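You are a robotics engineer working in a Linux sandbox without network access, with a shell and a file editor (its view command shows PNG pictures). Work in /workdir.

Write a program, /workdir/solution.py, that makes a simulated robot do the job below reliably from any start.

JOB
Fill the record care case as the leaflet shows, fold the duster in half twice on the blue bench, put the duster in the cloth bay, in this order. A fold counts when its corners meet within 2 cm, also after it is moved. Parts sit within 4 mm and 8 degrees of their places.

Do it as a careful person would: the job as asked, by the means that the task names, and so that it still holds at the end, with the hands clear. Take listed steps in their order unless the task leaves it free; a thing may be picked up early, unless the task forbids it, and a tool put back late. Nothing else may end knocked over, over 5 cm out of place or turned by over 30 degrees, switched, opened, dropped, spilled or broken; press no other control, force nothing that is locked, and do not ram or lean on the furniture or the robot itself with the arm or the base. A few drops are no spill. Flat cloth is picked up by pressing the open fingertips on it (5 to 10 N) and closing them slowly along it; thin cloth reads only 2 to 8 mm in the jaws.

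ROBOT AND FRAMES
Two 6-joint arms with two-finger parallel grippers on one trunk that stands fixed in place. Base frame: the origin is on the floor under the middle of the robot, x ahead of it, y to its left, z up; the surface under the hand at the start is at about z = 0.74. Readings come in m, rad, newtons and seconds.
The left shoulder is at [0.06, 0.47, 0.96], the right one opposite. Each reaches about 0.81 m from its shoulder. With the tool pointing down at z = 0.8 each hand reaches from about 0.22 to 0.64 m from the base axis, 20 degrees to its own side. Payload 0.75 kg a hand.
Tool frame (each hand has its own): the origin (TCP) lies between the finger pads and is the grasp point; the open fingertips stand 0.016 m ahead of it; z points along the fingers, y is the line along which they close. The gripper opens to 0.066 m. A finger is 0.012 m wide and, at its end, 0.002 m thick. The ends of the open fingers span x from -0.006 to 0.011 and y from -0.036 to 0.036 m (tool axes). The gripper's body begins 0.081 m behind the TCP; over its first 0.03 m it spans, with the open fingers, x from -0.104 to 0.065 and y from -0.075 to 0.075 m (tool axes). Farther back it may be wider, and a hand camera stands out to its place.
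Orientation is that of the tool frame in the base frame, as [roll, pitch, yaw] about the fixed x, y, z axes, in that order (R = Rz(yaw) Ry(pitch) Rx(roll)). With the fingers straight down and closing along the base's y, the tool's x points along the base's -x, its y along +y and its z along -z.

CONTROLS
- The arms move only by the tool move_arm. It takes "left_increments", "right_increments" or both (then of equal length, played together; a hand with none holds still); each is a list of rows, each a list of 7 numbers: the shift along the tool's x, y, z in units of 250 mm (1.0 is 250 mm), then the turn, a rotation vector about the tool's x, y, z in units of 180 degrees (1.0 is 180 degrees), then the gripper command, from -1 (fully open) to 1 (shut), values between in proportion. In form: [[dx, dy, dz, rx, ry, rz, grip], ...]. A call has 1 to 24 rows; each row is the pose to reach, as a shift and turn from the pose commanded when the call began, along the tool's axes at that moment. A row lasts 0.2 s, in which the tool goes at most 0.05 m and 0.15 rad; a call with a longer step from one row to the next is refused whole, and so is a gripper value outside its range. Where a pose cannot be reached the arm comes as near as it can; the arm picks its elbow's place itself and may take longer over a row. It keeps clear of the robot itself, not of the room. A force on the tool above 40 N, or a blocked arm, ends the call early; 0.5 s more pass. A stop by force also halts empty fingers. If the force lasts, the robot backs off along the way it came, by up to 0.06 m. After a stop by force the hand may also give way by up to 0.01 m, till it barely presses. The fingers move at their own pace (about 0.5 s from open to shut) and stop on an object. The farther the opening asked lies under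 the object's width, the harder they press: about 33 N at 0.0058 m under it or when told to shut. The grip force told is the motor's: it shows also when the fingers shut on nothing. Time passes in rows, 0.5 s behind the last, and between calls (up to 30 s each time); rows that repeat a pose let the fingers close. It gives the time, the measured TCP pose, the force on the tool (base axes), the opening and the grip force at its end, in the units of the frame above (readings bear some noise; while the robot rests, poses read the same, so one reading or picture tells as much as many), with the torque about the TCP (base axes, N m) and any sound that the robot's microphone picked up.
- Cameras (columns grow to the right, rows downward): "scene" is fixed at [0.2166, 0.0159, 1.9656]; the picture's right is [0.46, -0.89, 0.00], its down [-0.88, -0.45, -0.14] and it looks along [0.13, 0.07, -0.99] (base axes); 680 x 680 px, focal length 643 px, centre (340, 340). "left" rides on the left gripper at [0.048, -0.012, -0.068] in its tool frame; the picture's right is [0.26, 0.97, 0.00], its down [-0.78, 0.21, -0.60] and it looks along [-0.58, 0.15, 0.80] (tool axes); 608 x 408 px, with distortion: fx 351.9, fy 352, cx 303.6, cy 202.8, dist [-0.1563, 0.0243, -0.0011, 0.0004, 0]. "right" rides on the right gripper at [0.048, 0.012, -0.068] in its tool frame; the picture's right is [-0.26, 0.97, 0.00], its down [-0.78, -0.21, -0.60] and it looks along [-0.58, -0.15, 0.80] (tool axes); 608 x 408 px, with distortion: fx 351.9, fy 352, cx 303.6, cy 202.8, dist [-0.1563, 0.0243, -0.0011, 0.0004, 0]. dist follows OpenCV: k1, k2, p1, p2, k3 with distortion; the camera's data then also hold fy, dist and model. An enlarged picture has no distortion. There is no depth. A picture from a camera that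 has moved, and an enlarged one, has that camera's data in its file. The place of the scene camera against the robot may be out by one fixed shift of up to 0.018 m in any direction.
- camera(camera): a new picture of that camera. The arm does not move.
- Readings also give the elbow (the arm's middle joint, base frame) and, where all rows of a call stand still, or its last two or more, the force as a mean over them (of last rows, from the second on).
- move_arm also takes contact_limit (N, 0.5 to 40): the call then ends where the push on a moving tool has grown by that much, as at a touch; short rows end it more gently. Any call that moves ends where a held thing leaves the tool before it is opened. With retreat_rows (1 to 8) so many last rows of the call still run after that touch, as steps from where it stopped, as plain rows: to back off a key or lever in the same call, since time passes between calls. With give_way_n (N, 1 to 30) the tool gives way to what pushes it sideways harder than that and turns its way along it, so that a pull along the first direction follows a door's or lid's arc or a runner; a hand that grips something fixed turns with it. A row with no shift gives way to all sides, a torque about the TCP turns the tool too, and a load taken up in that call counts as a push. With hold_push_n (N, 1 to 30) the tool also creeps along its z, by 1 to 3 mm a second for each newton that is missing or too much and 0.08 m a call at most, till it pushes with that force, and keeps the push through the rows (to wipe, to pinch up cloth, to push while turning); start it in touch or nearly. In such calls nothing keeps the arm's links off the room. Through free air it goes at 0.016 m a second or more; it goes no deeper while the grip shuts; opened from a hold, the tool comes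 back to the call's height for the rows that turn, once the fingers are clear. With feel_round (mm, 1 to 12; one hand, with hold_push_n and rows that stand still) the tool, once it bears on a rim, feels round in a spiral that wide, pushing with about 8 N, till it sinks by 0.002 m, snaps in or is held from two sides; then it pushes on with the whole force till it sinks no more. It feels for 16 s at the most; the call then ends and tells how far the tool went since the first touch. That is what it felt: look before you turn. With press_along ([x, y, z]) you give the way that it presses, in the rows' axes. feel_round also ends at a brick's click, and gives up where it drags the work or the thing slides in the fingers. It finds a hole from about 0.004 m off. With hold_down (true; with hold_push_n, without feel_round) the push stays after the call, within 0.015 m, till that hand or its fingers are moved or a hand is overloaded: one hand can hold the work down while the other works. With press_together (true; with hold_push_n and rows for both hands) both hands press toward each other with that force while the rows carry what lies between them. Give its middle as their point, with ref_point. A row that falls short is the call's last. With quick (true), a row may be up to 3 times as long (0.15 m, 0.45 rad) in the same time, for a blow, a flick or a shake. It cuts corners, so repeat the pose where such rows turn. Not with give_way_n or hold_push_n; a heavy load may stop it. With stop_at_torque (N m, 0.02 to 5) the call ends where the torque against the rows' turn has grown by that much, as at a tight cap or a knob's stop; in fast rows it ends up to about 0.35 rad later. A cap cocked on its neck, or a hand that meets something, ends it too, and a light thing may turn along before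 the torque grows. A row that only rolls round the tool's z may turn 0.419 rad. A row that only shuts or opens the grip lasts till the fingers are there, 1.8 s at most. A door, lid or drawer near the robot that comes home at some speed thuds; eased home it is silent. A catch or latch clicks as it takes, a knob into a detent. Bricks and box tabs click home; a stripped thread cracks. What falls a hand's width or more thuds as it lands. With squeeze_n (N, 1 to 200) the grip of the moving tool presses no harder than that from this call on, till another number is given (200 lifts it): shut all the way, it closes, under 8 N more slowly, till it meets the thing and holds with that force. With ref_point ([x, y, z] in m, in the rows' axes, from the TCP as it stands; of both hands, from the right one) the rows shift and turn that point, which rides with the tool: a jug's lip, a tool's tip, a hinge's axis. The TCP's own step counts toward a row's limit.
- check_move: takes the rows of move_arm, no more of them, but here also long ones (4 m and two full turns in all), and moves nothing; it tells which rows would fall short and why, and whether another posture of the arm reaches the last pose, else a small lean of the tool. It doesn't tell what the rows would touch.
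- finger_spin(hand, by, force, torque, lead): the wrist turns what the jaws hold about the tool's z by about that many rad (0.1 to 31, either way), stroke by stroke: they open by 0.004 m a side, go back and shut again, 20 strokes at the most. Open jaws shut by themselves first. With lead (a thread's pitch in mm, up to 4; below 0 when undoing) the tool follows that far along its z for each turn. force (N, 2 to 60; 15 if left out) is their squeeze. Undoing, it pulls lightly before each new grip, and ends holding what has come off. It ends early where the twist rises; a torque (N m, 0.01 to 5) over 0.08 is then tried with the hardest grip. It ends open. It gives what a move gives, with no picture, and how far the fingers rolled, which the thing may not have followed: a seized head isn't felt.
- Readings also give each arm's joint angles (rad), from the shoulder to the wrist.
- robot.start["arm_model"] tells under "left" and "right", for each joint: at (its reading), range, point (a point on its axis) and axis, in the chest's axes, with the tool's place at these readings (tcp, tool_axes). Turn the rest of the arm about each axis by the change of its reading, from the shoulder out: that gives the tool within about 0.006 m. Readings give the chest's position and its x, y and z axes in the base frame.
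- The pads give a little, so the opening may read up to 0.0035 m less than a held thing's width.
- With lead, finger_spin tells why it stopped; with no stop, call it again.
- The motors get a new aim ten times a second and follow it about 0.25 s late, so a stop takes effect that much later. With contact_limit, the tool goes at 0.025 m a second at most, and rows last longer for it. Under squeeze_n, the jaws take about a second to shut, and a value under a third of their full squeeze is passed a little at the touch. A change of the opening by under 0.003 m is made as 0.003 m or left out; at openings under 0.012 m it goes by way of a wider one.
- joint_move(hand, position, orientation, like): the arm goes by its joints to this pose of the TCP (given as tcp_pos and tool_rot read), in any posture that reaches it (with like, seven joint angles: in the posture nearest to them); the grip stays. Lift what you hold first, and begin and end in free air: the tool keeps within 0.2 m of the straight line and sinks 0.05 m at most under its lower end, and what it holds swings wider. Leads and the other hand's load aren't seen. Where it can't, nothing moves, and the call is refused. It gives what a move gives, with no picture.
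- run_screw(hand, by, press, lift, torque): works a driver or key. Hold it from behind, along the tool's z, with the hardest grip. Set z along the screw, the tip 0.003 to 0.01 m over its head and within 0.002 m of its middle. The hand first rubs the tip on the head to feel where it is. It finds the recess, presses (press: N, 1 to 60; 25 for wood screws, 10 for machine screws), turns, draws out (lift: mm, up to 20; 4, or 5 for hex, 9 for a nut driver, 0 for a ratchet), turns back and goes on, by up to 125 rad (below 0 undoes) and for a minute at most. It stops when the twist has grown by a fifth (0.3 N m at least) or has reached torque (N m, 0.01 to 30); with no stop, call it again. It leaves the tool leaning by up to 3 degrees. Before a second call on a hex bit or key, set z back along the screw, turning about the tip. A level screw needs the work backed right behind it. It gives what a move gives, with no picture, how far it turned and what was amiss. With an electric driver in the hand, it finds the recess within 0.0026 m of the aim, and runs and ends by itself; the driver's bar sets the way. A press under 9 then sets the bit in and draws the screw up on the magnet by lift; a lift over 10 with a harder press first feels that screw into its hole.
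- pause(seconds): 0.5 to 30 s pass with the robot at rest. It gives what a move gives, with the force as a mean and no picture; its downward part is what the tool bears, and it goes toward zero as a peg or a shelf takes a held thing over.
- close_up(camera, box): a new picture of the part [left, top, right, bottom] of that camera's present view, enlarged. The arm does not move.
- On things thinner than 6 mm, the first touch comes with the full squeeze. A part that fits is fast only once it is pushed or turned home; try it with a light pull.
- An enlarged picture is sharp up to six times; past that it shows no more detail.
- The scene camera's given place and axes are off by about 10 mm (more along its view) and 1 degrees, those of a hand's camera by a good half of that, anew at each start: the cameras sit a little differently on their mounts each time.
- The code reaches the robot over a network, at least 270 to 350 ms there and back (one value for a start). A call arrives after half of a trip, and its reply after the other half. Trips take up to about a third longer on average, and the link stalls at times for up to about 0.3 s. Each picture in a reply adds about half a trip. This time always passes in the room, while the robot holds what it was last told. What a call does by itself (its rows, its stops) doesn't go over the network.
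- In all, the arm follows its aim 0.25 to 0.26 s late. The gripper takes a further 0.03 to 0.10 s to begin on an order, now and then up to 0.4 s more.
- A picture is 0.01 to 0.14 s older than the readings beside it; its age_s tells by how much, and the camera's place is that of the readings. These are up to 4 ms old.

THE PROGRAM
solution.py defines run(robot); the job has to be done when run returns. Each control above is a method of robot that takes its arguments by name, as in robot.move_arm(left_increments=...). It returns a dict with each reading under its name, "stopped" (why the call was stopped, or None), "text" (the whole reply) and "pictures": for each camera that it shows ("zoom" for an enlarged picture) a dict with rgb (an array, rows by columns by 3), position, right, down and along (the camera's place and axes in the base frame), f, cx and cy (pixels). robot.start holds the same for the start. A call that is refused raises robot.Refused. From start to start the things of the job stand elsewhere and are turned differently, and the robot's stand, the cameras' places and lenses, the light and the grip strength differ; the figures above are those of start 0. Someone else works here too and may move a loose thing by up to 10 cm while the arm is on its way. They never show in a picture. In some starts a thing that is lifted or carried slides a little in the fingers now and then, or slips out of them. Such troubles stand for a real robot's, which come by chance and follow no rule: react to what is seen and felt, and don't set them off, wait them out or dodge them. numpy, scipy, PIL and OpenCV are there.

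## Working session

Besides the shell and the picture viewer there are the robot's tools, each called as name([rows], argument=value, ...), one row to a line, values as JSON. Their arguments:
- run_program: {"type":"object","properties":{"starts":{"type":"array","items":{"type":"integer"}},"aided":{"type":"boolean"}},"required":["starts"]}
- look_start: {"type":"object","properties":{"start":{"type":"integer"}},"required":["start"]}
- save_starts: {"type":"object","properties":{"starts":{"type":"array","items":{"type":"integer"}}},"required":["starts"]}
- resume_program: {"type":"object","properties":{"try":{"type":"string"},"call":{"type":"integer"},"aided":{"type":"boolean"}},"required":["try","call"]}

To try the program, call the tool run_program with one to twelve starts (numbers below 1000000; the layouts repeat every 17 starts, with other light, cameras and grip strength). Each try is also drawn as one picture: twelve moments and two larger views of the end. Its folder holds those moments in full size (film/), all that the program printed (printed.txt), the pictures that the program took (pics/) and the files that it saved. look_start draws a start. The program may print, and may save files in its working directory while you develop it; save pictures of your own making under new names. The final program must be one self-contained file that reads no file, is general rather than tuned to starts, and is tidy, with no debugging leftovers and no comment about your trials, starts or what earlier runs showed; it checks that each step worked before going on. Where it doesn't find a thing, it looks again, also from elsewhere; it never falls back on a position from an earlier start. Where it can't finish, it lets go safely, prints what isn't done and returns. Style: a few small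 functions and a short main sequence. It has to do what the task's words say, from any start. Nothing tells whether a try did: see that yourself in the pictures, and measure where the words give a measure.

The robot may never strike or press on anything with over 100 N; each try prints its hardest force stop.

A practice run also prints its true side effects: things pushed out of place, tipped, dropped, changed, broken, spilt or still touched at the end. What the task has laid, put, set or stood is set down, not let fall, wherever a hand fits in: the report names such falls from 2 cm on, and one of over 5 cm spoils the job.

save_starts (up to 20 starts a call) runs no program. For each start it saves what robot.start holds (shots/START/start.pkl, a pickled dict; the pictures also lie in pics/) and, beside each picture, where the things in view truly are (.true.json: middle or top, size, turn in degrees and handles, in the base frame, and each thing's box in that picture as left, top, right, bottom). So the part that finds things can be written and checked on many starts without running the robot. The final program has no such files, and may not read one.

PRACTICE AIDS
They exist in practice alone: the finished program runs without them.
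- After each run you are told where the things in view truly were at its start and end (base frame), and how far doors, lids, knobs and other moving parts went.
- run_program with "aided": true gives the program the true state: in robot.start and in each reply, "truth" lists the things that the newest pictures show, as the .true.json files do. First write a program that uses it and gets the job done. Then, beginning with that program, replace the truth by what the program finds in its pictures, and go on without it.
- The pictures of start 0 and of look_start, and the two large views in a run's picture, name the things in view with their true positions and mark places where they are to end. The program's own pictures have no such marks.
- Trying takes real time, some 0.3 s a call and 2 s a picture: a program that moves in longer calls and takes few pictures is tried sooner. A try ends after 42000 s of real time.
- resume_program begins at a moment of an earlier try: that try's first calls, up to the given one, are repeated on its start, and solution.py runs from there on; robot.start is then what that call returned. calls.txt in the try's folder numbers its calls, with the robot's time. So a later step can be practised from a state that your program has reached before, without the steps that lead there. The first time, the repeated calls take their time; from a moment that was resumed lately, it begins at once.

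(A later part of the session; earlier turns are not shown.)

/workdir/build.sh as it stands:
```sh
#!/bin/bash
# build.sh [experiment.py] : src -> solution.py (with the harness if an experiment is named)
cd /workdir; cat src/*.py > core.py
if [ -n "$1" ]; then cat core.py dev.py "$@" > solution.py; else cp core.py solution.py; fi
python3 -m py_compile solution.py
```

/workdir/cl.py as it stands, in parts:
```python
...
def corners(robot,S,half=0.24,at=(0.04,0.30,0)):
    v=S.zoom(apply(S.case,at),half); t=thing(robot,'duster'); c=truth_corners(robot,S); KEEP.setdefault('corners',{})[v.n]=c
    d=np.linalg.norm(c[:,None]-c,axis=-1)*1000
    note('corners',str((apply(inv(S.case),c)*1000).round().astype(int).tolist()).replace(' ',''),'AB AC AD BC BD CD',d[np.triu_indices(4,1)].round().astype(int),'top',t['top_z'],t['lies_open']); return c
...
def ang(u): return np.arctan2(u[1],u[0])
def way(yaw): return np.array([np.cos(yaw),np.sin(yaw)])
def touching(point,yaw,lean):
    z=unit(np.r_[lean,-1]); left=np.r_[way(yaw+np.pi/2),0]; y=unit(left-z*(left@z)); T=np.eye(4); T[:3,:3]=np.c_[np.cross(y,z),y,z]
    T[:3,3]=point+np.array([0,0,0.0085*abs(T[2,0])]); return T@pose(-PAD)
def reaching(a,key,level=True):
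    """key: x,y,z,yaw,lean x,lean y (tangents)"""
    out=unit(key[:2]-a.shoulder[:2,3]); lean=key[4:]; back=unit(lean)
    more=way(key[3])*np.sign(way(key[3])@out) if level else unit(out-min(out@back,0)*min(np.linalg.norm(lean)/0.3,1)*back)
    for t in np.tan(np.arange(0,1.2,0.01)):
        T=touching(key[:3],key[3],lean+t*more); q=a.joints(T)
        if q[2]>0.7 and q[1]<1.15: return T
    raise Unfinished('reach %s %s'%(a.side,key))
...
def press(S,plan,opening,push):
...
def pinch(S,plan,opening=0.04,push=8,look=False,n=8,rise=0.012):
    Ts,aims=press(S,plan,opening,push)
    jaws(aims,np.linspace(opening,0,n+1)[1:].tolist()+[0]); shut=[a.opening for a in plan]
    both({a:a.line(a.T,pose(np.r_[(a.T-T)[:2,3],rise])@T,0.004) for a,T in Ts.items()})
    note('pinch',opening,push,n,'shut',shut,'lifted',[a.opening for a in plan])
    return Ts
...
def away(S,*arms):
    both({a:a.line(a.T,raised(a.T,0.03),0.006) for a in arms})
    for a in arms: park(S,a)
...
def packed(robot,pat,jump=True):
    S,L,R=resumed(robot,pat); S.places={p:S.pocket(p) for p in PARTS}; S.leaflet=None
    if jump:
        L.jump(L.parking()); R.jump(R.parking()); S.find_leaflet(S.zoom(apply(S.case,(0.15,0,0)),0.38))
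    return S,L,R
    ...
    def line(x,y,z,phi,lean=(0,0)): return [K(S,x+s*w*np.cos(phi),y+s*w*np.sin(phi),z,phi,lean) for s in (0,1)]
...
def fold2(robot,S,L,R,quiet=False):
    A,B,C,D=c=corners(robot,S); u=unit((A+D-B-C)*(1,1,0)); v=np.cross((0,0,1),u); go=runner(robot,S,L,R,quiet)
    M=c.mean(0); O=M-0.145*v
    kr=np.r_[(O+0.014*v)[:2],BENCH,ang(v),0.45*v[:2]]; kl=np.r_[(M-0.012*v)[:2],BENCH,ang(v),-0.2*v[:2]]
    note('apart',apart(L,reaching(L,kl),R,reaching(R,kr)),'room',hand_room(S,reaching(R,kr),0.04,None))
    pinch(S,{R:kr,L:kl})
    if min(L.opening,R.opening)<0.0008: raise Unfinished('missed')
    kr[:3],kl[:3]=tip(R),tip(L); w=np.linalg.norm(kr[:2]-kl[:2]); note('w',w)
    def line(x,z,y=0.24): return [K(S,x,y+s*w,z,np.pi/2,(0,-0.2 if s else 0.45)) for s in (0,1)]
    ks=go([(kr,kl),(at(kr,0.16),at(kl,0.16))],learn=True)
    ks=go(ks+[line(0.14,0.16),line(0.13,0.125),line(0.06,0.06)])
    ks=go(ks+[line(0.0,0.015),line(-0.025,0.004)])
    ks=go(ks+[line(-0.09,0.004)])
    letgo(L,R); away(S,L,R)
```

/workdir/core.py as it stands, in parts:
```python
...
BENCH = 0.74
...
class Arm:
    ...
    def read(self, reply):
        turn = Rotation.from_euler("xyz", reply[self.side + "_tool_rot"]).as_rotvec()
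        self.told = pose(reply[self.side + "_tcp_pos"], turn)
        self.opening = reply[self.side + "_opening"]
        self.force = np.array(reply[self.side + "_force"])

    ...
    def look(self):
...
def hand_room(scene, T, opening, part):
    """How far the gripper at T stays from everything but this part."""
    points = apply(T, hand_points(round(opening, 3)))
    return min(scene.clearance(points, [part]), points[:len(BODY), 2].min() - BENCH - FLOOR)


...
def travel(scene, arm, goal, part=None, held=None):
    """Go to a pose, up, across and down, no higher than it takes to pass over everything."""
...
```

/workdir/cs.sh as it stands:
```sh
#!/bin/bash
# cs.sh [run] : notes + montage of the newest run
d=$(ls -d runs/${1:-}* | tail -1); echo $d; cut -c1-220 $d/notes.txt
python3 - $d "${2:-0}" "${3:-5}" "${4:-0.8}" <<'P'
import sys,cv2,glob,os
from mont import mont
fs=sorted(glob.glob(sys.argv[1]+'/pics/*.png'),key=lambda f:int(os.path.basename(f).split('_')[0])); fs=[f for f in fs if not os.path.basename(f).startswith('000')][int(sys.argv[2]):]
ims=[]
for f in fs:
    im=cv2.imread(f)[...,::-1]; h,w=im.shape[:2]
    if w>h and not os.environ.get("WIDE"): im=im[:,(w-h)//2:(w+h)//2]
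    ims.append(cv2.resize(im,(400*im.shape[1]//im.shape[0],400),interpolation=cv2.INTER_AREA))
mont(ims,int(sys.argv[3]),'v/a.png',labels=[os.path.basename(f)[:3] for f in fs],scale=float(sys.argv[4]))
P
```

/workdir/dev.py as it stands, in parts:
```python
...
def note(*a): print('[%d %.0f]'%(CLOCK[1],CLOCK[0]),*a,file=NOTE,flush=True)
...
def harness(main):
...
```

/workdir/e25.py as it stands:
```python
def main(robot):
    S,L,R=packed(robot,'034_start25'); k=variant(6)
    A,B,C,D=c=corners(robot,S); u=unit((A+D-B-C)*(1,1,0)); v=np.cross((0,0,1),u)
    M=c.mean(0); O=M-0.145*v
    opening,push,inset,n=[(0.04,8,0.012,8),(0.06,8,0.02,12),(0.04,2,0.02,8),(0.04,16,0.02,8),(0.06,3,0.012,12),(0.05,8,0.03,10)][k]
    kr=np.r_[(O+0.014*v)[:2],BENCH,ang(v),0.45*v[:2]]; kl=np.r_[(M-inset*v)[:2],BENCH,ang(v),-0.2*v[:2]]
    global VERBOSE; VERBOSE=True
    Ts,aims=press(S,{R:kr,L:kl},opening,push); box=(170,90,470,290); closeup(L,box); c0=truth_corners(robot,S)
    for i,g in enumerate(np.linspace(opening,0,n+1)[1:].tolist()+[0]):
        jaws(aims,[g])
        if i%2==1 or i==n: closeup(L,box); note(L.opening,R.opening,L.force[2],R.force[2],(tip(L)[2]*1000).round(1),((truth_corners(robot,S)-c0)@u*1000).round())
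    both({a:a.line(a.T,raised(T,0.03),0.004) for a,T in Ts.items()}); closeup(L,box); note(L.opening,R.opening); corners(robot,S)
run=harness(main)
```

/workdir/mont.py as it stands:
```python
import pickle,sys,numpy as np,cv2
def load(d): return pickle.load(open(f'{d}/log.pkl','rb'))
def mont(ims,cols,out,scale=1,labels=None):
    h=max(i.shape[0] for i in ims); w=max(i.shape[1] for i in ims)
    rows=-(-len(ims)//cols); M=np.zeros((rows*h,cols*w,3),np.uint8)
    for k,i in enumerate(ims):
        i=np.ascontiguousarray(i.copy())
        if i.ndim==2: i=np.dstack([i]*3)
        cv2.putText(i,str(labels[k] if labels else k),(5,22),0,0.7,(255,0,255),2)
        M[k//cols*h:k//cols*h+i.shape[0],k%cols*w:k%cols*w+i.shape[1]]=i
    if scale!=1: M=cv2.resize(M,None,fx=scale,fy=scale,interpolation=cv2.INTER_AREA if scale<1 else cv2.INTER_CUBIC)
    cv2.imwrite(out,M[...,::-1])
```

resume_program(try="044_start25", call=234, aided=true)

```text
start 25: the program ran to its end; ended at 653 s after 27 calls; force stops 0; side effects: rk cloth is still touched; picture: runs/045_start25/film.png
truly, at the start (base frame, m): wash bottle middle [0.616, -0.142, 0.788], turned -70.0 degrees; stylus fluid bottle middle [0.6, -0.244, 0.771], turned -57.0 degrees; stylus brush middle [0.507, -0.371, 0.761], turned -93.0 degrees; record weight middle [0.55, -0.088, 0.762], turned -85.0 degrees; single adapter middle [0.551, -0.167, 0.754], turned -82.0 degrees; bubble level middle [0.548, -0.248, 0.753], turned -85.0 degrees; record brush middle [0.567, 0.009, 0.755], turned -91.0 degrees; spare stylus pod middle [0.62, -0.322, 0.756], turned -108.0 degrees; duster middle [0.47, 0.271, 0.742], its own corners [[0.301, 0.39, 0.741], [0.341, 0.115, 0.741], [0.637, 0.146,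 0.741], [0.594, 0.438, 0.741]], 98% lying open; blue bench top [0.625, 0.1, 0.74], turned -90.0 degrees; cloth bay top [0.4, -0.071, 0.746], turned -90.0 degrees; record care case middle [0.4, -0.155, 0.755], turned -90.0 degrees
truly, at the end (base frame, m): wash bottle middle [0.465, -0.201, 0.794], turned -99.0 degrees; stylus fluid bottle middle [0.466, -0.257, 0.777], turned -57.0 degrees; stylus brush middle [0.466, -0.309, 0.767], turned 58.0 degrees; record weight middle [0.4, -0.204, 0.768], turned -39.0 degrees; single adapter middle [0.401, -0.264, 0.76], turned -35.0 degrees; bubble level middle [0.401, -0.313, 0.759], turned 6.0 degrees; record brush middle [0.334, -0.224, 0.761], turned 90.0 degrees; spare stylus pod middle [0.335, -0.308, 0.762], turned 90.0 degrees; duster middle [0.431, 0.131, 0.748], its own corners [[0.559, 0.2, 0.742], [0.309, 0.208, 0.741], [0.295, 0.201, 0.741], [0.573, 0.187, 0.741]], 46% lying open; blue bench top [0.625, 0.1, 0.74], turned -90.0 degrees; record care case middle [0.4, -0.155, 0.755], turned -90.0 degrees; leaflet middle [0.765, -0.087, 0.873], turned -93.0 degrees
```

```bash
cd /workdir; WIDE=1 ./cs.sh "" 3 4 0.6 | grep -v '^  '
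```

```text
runs/045_start25
[3 611] VARIANT 0
[4 611] corners [[184,360,2],[-115,365,1],[-116,364,1],[183,357,1]] AB AC AD BC BD CD [299 300   3   1 298 299] top 0.75 0.51
[4 611] r room 0.0033 tilt 0.47
[6 621] l room 0.0687 tilt 0.2
[9 632] r off [2.8 2.9 2.3] rot [ 0.5 -0.8  0.5] [ -8.4 -12.3  15.2]
[9 632] l off [ 1.9 -0.5  2. ] rot [ 0.1  0.2 -0.1] [-7.6  6.5 17.8]
[13 635] 0.0302 0.03 16.4 12.6 743.7 [-5.  9.  9. -4.]
[16 639] 0.0198 0.0205 15.7 12.9 743.5 [-8. 14. 10. -3.]
[19 643] 0.009 0.0095 16.8 13.3 743.4 [-13.  17.   7.   0.]
[22 646] 0.002 0.0018 14.4 13.6 743.4 [-15.  20.   6.  -1.]
[24 648] 0.002 0.0018 15.0 13.2 743.4 [-15.  20.   6.  -1.]
[26 652] 0.0018 0.0015
[27 652] corners [[159,355,2],[-91,363,1],[-105,356,1],[173,342,1]] AB AC AD BC BD CD [250 264  19  16 265 278] top 0.785 0.46
[27 652] cpu 0.629966381
```

View /workdir/v/a.png

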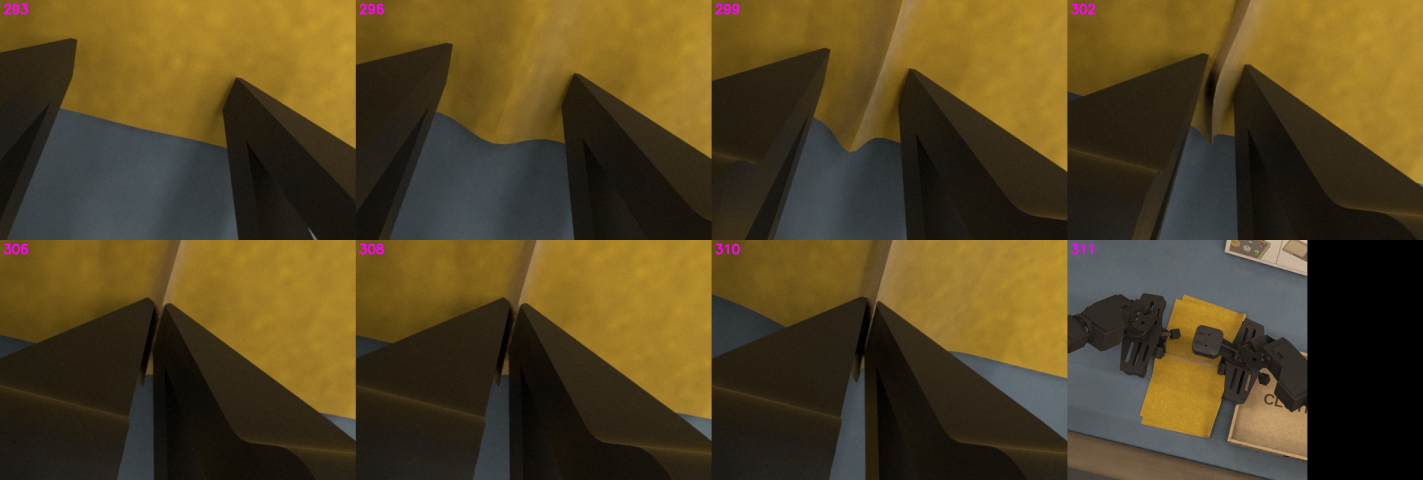

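```bash
cd /workdir; python3 - <<'E'
s=open('e25.py').read()
s=s.replace("[(0.04,8,0.012,8),(0.06,8,0.02,12),(0.04,2,0.02,8),(0.04,16,0.02,8),(0.06,3,0.012,12),(0.05,8,0.03,10)][k]","[(0.04,0,0.012,8),(0.06,0,0.012,12),(0.06,8,0.012,12),(0.04,-2,0.012,8),(0.06,3,0.012,12),(0.05,8,0.03,10)][k]; note(opening,push,inset)")
open('e25.py','w').write(s)
E
echo 0 > cache/variant; ./build.sh cl.py e25.py
```

```text
(no output)
```

resume_program(try="044_start25", call=234, aided=true)

```text
start 25: the program ran to its end; ended at 657 s after 27 calls; force stops 0; side effects: rk cloth is still touched; picture: runs/046_start25/film.png
truly, at the start (base frame, m): wash bottle middle [0.616, -0.142, 0.788], turned -70.0 degrees; stylus fluid bottle middle [0.6, -0.244, 0.771], turned -57.0 degrees; stylus brush middle [0.507, -0.371, 0.761], turned -93.0 degrees; record weight middle [0.55, -0.088, 0.762], turned -85.0 degrees; single adapter middle [0.551, -0.167, 0.754], turned -82.0 degrees; bubble level middle [0.548, -0.248, 0.753], turned -85.0 degrees; record brush middle [0.567, 0.009, 0.755], turned -91.0 degrees; spare stylus pod middle [0.62, -0.322, 0.756], turned -108.0 degrees; duster middle [0.47, 0.271, 0.742], its own corners [[0.301, 0.39, 0.741], [0.341, 0.115, 0.741], [0.637, 0.146, 0.741], [0.594, 0.438, 0.741]], 98% lying open; blue bench top [0.625, 0.1, 0.74], turned -90.0 degrees; cloth bay top [0.4, -0.071, 0.746], turned -90.0 degrees; record care case middle [0.4, -0.155, 0.755], turned -90.0 degrees
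truly, at the end (base frame, m): wash bottle middle [0.465, -0.201, 0.794], turned -99.0 degrees; stylus fluid bottle middle [0.466, -0.257, 0.777], turned -57.0 degrees; stylus brush middle [0.466, -0.309, 0.767], turned 58.0 degrees; record weight middle [0.4, -0.204, 0.768], turned -39.0 degrees; single adapter middle [0.401, -0.264, 0.76], turned -35.0 degrees; bubble level middle [0.401, -0.313, 0.759], turned 6.0 degrees; record brush middle [0.334, -0.224, 0.761], turned 90.0 degrees; spare stylus pod middle [0.335, -0.308, 0.762], turned 90.0 degrees; duster middle [0.43, 0.132, 0.748], its own corners [[0.556, 0.204, 0.741], [0.307, 0.207, 0.741], [0.291, 0.198, 0.741], [0.574, 0.186, 0.742]], 46% lying open; blue bench top [0.625, 0.1, 0.74], turned -90.0 degrees; record care case middle [0.4, -0.155, 0.755], turned -90.0 degrees; leaflet middle [0.765, -0.087, 0.873], turned -93.0 degrees
```

resume_program(try="044_start25", call=234, aided=true)

```text
start 25: the program ran to its end; ended at 663 s after 33 calls; force stops 0; side effects: rk cloth is still touched; picture: runs/047_start25/film.png
truly, at the start (base frame, m): wash bottle middle [0.616, -0.142, 0.788], turned -70.0 degrees; stylus fluid bottle middle [0.6, -0.244, 0.771], turned -57.0 degrees; stylus brush middle [0.507, -0.371, 0.761], turned -93.0 degrees; record weight middle [0.55, -0.088, 0.762], turned -85.0 degrees; single adapter middle [0.551, -0.167, 0.754], turned -82.0 degrees; bubble level middle [0.548, -0.248, 0.753], turned -85.0 degrees; record brush middle [0.567, 0.009, 0.755], turned -91.0 degrees; spare stylus pod middle [0.62, -0.322, 0.756], turned -108.0 degrees; duster middle [0.47, 0.271, 0.742], its own corners [[0.301, 0.39, 0.741], [0.341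, 0.115, 0.741], [0.637, 0.146, 0.741], [0.594, 0.438, 0.741]], 98% lying open; blue bench top [0.625, 0.1, 0.74], turned -90.0 degrees; cloth bay top [0.4, -0.071, 0.746], turned -90.0 degrees; record care case middle [0.4, -0.155, 0.755], turned -90.0 degrees
truly, at the end (base frame, m): wash bottle middle [0.465, -0.201, 0.794], turned -99.0 degrees; stylus fluid bottle middle [0.466, -0.257, 0.777], turned -57.0 degrees; stylus brush middle [0.466, -0.309, 0.767], turned 58.0 degrees; record weight middle [0.4, -0.204, 0.768], turned -39.0 degrees; single adapter middle [0.401, -0.264, 0.76], turned -35.0 degrees; bubble level middle [0.401, -0.313, 0.759], turned 6.0 degrees; record brush middle [0.334, -0.224, 0.761], turned 90.0 degrees; spare stylus pod middle [0.335, -0.308, 0.762], turned 90.0 degrees; duster middle [0.43, 0.138, 0.749], its own corners [[0.542, 0.217, 0.742], [0.311, 0.211, 0.742], [0.309, 0.21, 0.741], [0.56, 0.203, 0.742]], 44% lying open; blue bench top [0.625, 0.1, 0.74], turned -90.0 degrees; record care case middle [0.4, -0.155, 0.755], turned -90.0 degrees; leaflet middle [0.765, -0.087, 0.873], turned -93.0 degrees
```

resume_program(try="044_start25", call=234, aided=true)

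```text
start 25: the program ran to its end; ended at 661 s after 33 calls; force stops 0; side effects: rk cloth is still touched; picture: runs/048_start25/film.png
truly, at the start (base frame, m): wash bottle middle [0.616, -0.142, 0.788], turned -70.0 degrees; stylus fluid bottle middle [0.6, -0.244, 0.771], turned -57.0 degrees; stylus brush middle [0.507, -0.371, 0.761], turned -93.0 degrees; record weight middle [0.55, -0.088, 0.762], turned -85.0 degrees; single adapter middle [0.551, -0.167, 0.754], turned -82.0 degrees; bubble level middle [0.548, -0.248, 0.753], turned -85.0 degrees; record brush middle [0.567, 0.009, 0.755], turned -91.0 degrees; spare stylus pod middle [0.62, -0.322, 0.756], turned -108.0 degrees; duster middle [0.47, 0.271, 0.742], its own corners [[0.301, 0.39, 0.741], [0.341, 0.115, 0.741], [0.637, 0.146, 0.741], [0.594, 0.438, 0.741]], 98% lying open; blue bench top [0.625, 0.1, 0.74], turned -90.0 degrees; cloth bay top [0.4, -0.071, 0.746], turned -90.0 degrees; record care case middle [0.4, -0.155, 0.755], turned -90.0 degrees
truly, at the end (base frame, m): wash bottle middle [0.465, -0.201, 0.794], turned -99.0 degrees; stylus fluid bottle middle [0.466, -0.257, 0.777], turned -57.0 degrees; stylus brush middle [0.466, -0.309, 0.767], turned 58.0 degrees; record weight middle [0.4, -0.204, 0.768], turned -39.0 degrees; single adapter middle [0.401, -0.264, 0.76], turned -35.0 degrees; bubble level middle [0.401, -0.313, 0.759], turned 6.0 degrees; record brush middle [0.334, -0.224, 0.761], turned 90.0 degrees; spare stylus pod middle [0.335, -0.308, 0.762], turned 90.0 degrees; duster middle [0.431, 0.134, 0.751], its own corners [[0.542, 0.205, 0.742], [0.319, 0.206, 0.742], [0.318, 0.206, 0.741], [0.549, 0.197, 0.741]], 39%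 lying open; blue bench top [0.625, 0.1, 0.74], turned -90.0 degrees; record care case middle [0.4, -0.155, 0.755], turned -90.0 degrees; leaflet middle [0.765, -0.087, 0.873], turned -93.0 degrees
```

```bash
cd /workdir; for d in $(ls -d runs/* | tail -3); do echo $d; grep -v -e room -e cpu -e VARIANT $d/notes.txt | tail -n +2 | cut -c1-150; done
```

```text
runs/046_start25
[4 611] 0.04 0 0.012
[9 631] r off [1.8 1.8 3.4] rot [ 0.3 -0.3 -0.1] [-2.3 -2.9  2.5]
[9 631] l off [0.5 0.4 2.3] rot [-0.  -0.2 -0.1] [-7.   4.7  7.8]
[13 636] 0.03 0.0295 6.0 3.3 744.0 [-3.  8.  7. -2.]
[16 639] 0.02 0.02 5.2 3.2 744.0 [-9. 14.  4.  2.]
[19 647] 0.0097 0.0103 5.1 3.3 743.8 [-12.  19.   4.   3.]
[22 650] 0.002 0.0018 5.3 3.2 744.0 [-15.  20.   4.   1.]
[24 652] 0.002 0.0018 6.4 3.6 743.8 [-15.  20.   4.   2.]
[26 656] 0.002 0.0018
[27 656] corners [[156,359,1],[-93,362,1],[-109,353,1],[174,341,2]] AB AC AD BC BD CD [249 265  25  18 268 283] top 0.783 0.46
runs/047_start25
[4 611] 0.06 0 0.012
[9 631] r off [1.4 0.9 2.9] rot [ 0.2 -0.2 -0.1] [-8.2 -9.5  3.6]
[9 631] l off [ 2.5 -0.3  2.4] rot [ 0.6  0.1 -0.1] [-2.2  2.3  6.7]
[13 635] 0.0495 0.0505 6.3 5.0 743.9 [-6.  6.  6. -5.]
[16 638] 0.0398 0.0395 7.0 2.9 744.0 [-12.  11.  11. -11.]
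[19 641] 0.0302 0.03 6.4 4.2 743.8 [-17.  16.  15. -16.]
[22 645] 0.02 0.0182 5.9 4.6 743.9 [-21.  21.  21. -16.]
[25 649] 0.0115 0.0103 6.7 3.5 743.9 [-26.  26.  24. -11.]
[28 657] 0.01 0.0025 6.1 4.5 743.9 [-27.  26.  25. -12.]
[30 658] 0.01 0.0025 5.8 5.0 743.9 [-27.  26.  25. -12.]
[32 662] 0.0095 0.0025
[33 662] corners [[142,372,2],[-89,366,2],[-91,365,1],[160,358,2]] AB AC AD BC BD CD [231 233  23   2 249 251] top 0.788 0.44
runs/048_start25
[4 611] 0.06 8 0.012
[9 631] r off [2.6 3.8 2.4] rot [ 0.4 -0.9  0.4] [ 6.2  5.8 13.4]
[9 631] l off [ 1.5 -0.6  1.8] rot [ 0.3  0.2 -0.1] [-11.2   7.5  19.6]
[13 635] 0.0493 0.0495 15.4 14.0 743.5 [-3.  9.  8. -3.]
[16 638] 0.0395 0.0398 15.8 12.4 743.6 [-8. 13. 13. -7.]
[19 642] 0.03 0.03 16.6 13.5 743.6 [-13.  19.  19. -12.]
[22 646] 0.0195 0.0182 15.8 13.5 743.6 [-19.  24.  24. -17.]
[25 650] 0.0097 0.0092 15.1 14.2 743.7 [-25.  29.  28. -23.]
[26 653] REPLY move_arm stopped in row 1 (right hand): the held thing left the tool; the commanded pose is now the measured one ['stopped in row 1 (ri
[28 654] 0.0025 0.003 20.4 15.7 743.3 [-28.  32.  32. -26.]
[30 656] 0.0025 0.003 20.2 15.0 743.3 [-28.  32.  32. -26.]
[32 660] 0.0025 0.003
[33 660] corners [[142,360,2],[-81,361,2],[-82,361,1],[149,352,1]] AB AC AD BC BD CD [223 224  11   1 230 231] top 0.79 0.39
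```

```bash
cd /workdir
python3 - <<'E'
s=open('cl.py').read()
s=s.replace("""hand_room(S,reaching(R,kr),0.04,None))
    pinch(S,{R:kr,L:kl})""","""hand_room(S,reaching(R,kr),0.066,None))
    pinch(S,{R:kr,L:kl},0.066,8,n=12); corners(robot,S)""")
s=s.replace("kl=np.r_[(M-0.012*v)[:2],BENCH,ang(v),-0.2*v[:2]]","kl=np.r_[(M-0.014*v)[:2],BENCH,ang(v),-0.2*v[:2]]")
s=s.replace("line(0.14,0.16),line(0.13,0.125),line(0.06,0.06)]","line(0.14,0.15),line(0.13,0.11),line(0.07,0.055)]").replace("line(0.0,0.015),line(-0.025,0.004)]","line(0.02,0.015),line(-0.005,0.004)]").replace("line(-0.09,0.004)","line(-0.07,0.004)")
open('cl.py','w').write(s)
E
cat > e24.py <<'E'
def main(robot):
    S,L,R=packed(robot,'034_start25')
    fold2(robot,S,L,R); corners(robot,S,0.12,(0,0.29,0))
run=harness(main)
E
./build.sh cl.py e24.py
```

```text
(no output)
```

resume_program(try="044_start25", call=234, aided=true)

```text
start 25: the program ran to its end; ended at 702 s after 41 calls; force stops 0; side effects: none; picture: runs/049_start25/film.png
truly, at the start (base frame, m): wash bottle middle [0.616, -0.142, 0.788], turned -70.0 degrees; stylus fluid bottle middle [0.6, -0.244, 0.771], turned -57.0 degrees; stylus brush middle [0.507, -0.371, 0.761], turned -93.0 degrees; record weight middle [0.55, -0.088, 0.762], turned -85.0 degrees; single adapter middle [0.551, -0.167, 0.754], turned -82.0 degrees; bubble level middle [0.548, -0.248, 0.753], turned -85.0 degrees; record brush middle [0.567, 0.009, 0.755], turned -91.0 degrees; spare stylus pod middle [0.62, -0.322, 0.756], turned -108.0 degrees; duster middle [0.47, 0.271, 0.742], its own corners [[0.301, 0.39, 0.741], [0.341, 0.115, 0.741], [0.637, 0.146, 0.741], [0.594, 0.438, 0.741]], 98% lying open; blue bench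 top [0.625, 0.1, 0.74], turned -90.0 degrees; cloth bay top [0.4, -0.071, 0.746], turned -90.0 degrees; record care case middle [0.4, -0.155, 0.755], turned -90.0 degrees
truly, at the end (base frame, m): wash bottle middle [0.465, -0.201, 0.794], turned -99.0 degrees; stylus fluid bottle middle [0.466, -0.257, 0.777], turned -57.0 degrees; stylus brush middle [0.466, -0.309, 0.767], turned 58.0 degrees; record weight middle [0.4, -0.204, 0.768], turned -39.0 degrees; single adapter middle [0.401, -0.264, 0.76], turned -35.0 degrees; bubble level middle [0.401, -0.313, 0.759], turned 6.0 degrees; record brush middle [0.334, -0.224, 0.761], turned 90.0 degrees; spare stylus pod middle [0.335, -0.308, 0.762], turned 90.0 degrees; duster middle [0.379, 0.144, 0.744], its own corners [[0.439, 0.223, 0.758], [0.443, 0.211, 0.741], [0.443, 0.2, 0.742], [0.447, 0.216, 0.756]], 26% lying open; blue bench top [0.625, 0.1, 0.74], turned -90.0 degrees; cloth bay top [0.4, -0.071, 0.746], turned -90.0 degrees
```

```bash
cd /workdir; ./cs.sh "" 3 3 0.9 | grep -v '^  '; grep -c . $(ls -d runs/* | tail -1)/calls.txt
```

```text
runs/049_start25
[4 611] corners [[184,360,2],[-115,365,1],[-116,364,1],[183,357,1]] AB AC AD BC BD CD [299 300   3   1 298 299] top 0.75 0.51
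[4 611] apart 0.030713043721352286 room 0.0033474209043420633
[23 657] pinch 0.066 8 12 shut [0.0025, 0.003] lifted [0.0025, 0.0027]
[24 657] corners [[140,373,2],[-78,366,1],[-89,360,1],[145,369,1]] AB AC AD BC BD CD [218 229   6  13 223 234] top 0.783 0.41
[24 657] w 0.11051263222135733
[25 660] ('r', [-1, 0, 2], 0.0025, [50, 51, 41, 18, 63, -41]) ('l', [-1, 0, 3], 0.0027, [-31, 21, 89, -13, 65, -116])
[26 660] corners [[34,376,52],[24,366,45],[30,353,26],[34,370,45]] AB AC AD BC BD CD [16 35  9 24 11 26] top 0.93 0.06
[27 666] ('r', [-2, 0, 4], 0.0025, [48, 63, 40, 22, 51, -49]) ('l', [0, -1, 2], 0.0027, [-28, 35, 89, -15, 52, -111])
[28 666] corners [[158,360,1],[108,364,1],[116,348,1],[161,349,1]] AB AC AD BC BD CD [50 44 11 18 55 45] top 0.825 0.18
[29 669] ('r', [2, 0, 7], 0.0025, [53, 63, 46, 19, 54, -44]) ('l', [5, -1, 8], 0.003, [-33, 31, 107, -18, 36, -111])
[30 669] corners [[103,380,9],[101,366,1],[101,354,2],[111,371,7]] AB AC AD BC BD CD [16 27 12 12 13 20] top 0.779 0.22
[31 672] ('r', [2, 0, 7], 0.0025, [59, 54, 65, 19, 43, -42]) ('l', [4, -3, 6], 0.003, [-39, 25, 119, -21, 29, -113])
[32 672] corners [[37,380,17],[43,366,1],[43,355,2],[46,371,15]] AB AC AD BC BD CD [22 30 13 11 15 21] top 0.777 0.23
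[41 701] corners [[39,378,18],[43,366,1],[43,355,2],[47,371,16]] AB AC AD BC BD CD [21 28 11 11 16 22] top 0.76 0.26
[41 701] cpu 0.9247288
275
```

View /workdir/v/a.png

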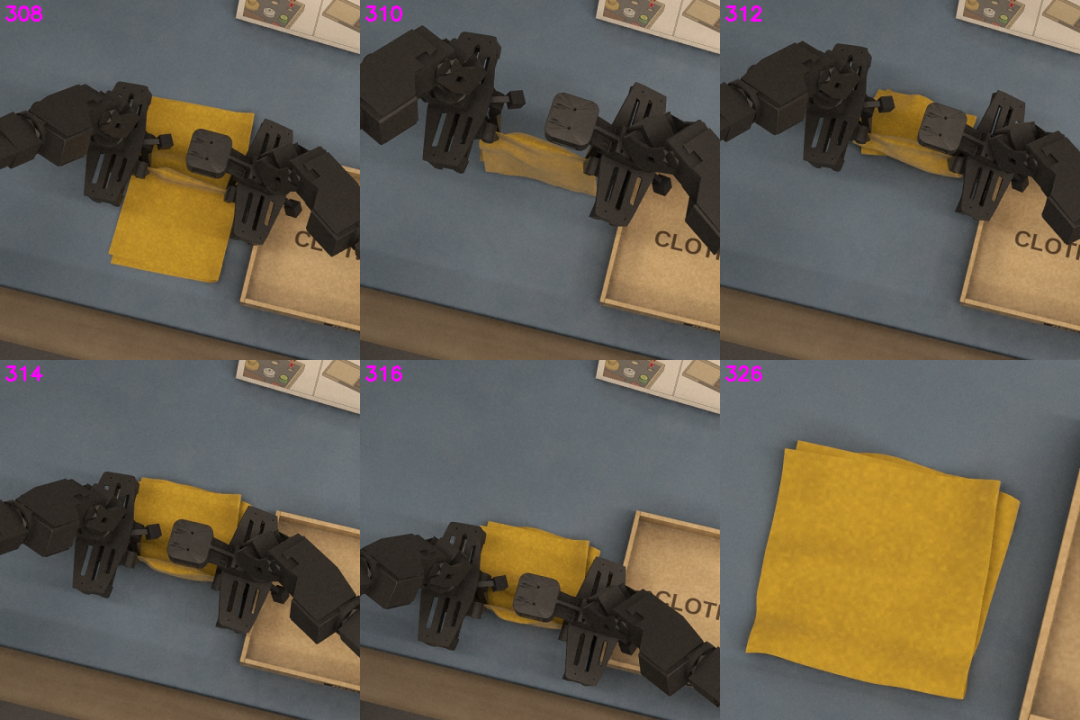

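```bash
cd /workdir
cat > e26.py <<'E'
def main(robot):
    S,L,R=packed(robot,'034_start25')
    c=corners(robot,S,0.12,(0,0.29,0)); Kc=c.mean(0)
    for d,yaw,lean in [((-0.02,0.06),-1.4,0.5),((0.07,0.02),-2.9,0.0)]:
        T=touching(np.r_[Kc[:2]+d,BENCH+0.04],yaw,lean*way(yaw)); travel(S,L,T); L.look()
    k=np.r_[Kc[:2]-0.02,BENCH,-np.pi/4*3+np.pi,0,0]
    press(S,{L:k},0.02,4); corners(robot,S,0.12,(0,0.29,0)); away(S,L); corners(robot,S,0.12,(0,0.29,0))
run=harness(main)
E
./build.sh cl.py e26.py
```

```text
(no output)
```

resume_program(try="049_start25", call=275, aided=true)

```text
start 25: the program ran to its end; ended at 740 s after 17 calls; force stops 0; side effects: none; picture: runs/050_start25/film.png
truly, at the start (base frame, m): wash bottle middle [0.616, -0.142, 0.788], turned -70.0 degrees; stylus fluid bottle middle [0.6, -0.244, 0.771], turned -57.0 degrees; stylus brush middle [0.507, -0.371, 0.761], turned -93.0 degrees; record weight middle [0.55, -0.088, 0.762], turned -85.0 degrees; single adapter middle [0.551, -0.167, 0.754], turned -82.0 degrees; bubble level middle [0.548, -0.248, 0.753], turned -85.0 degrees; record brush middle [0.567, 0.009, 0.755], turned -91.0 degrees; spare stylus pod middle [0.62, -0.322, 0.756], turned -108.0 degrees; duster middle [0.47, 0.271, 0.742], its own corners [[0.301, 0.39, 0.741], [0.341, 0.115, 0.741], [0.637, 0.146, 0.741], [0.594, 0.438, 0.741]], 98% lying open; blue bench top [0.625, 0.1, 0.74], turned -90.0 degrees; cloth bay top [0.4, -0.071, 0.746], turned -90.0 degrees; record care case middle [0.4, -0.155, 0.755], turned -90.0 degrees
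truly, at the end (base frame, m): wash bottle middle [0.465, -0.201, 0.794], turned -99.0 degrees; stylus fluid bottle middle [0.466, -0.257, 0.777], turned -57.0 degrees; stylus brush middle [0.466, -0.309, 0.767], turned 58.0 degrees; record weight middle [0.4, -0.204, 0.768], turned -39.0 degrees; single adapter middle [0.401, -0.264, 0.76], turned -35.0 degrees; bubble level middle [0.401, -0.313, 0.759], turned 6.0 degrees; record brush middle [0.334, -0.224, 0.761], turned 90.0 degrees; spare stylus pod middle [0.335, -0.308, 0.762], turned 90.0 degrees; duster middle [0.38, 0.146, 0.743], its own corners [[0.441, 0.224, 0.749], [0.441, 0.214, 0.741], [0.441, 0.209, 0.742], [0.447, 0.217, 0.747]], 27% lying open; blue bench top [0.625, 0.1, 0.74], turned -90.0 degrees; cloth bay top [0.4, -0.071, 0.746], turned -90.0 degrees
```

```bash
cd /workdir; WIDE=1 ./cs.sh "" 1 3 0.9 | grep -v '^  '
```

```text
runs/050_start25
[4 704] corners [[39,378,18],[43,366,1],[43,355,2],[47,371,16]] AB AC AD BC BD CD [21 28 11 11 16 22] top 0.76 0.26
[13 730] corners [[40,374,11],[40,369,1],[40,364,1],[46,369,3]] AB AC AD BC BD CD [11 14 11  5  6  8] top 0.76 0.26
[17 740] corners [[41,379,9],[41,369,1],[41,364,2],[47,372,7]] AB AC AD BC BD CD [13 17  9  5  9 11] top 0.76 0.27
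[17 740] cpu 0.5823506650000001
```

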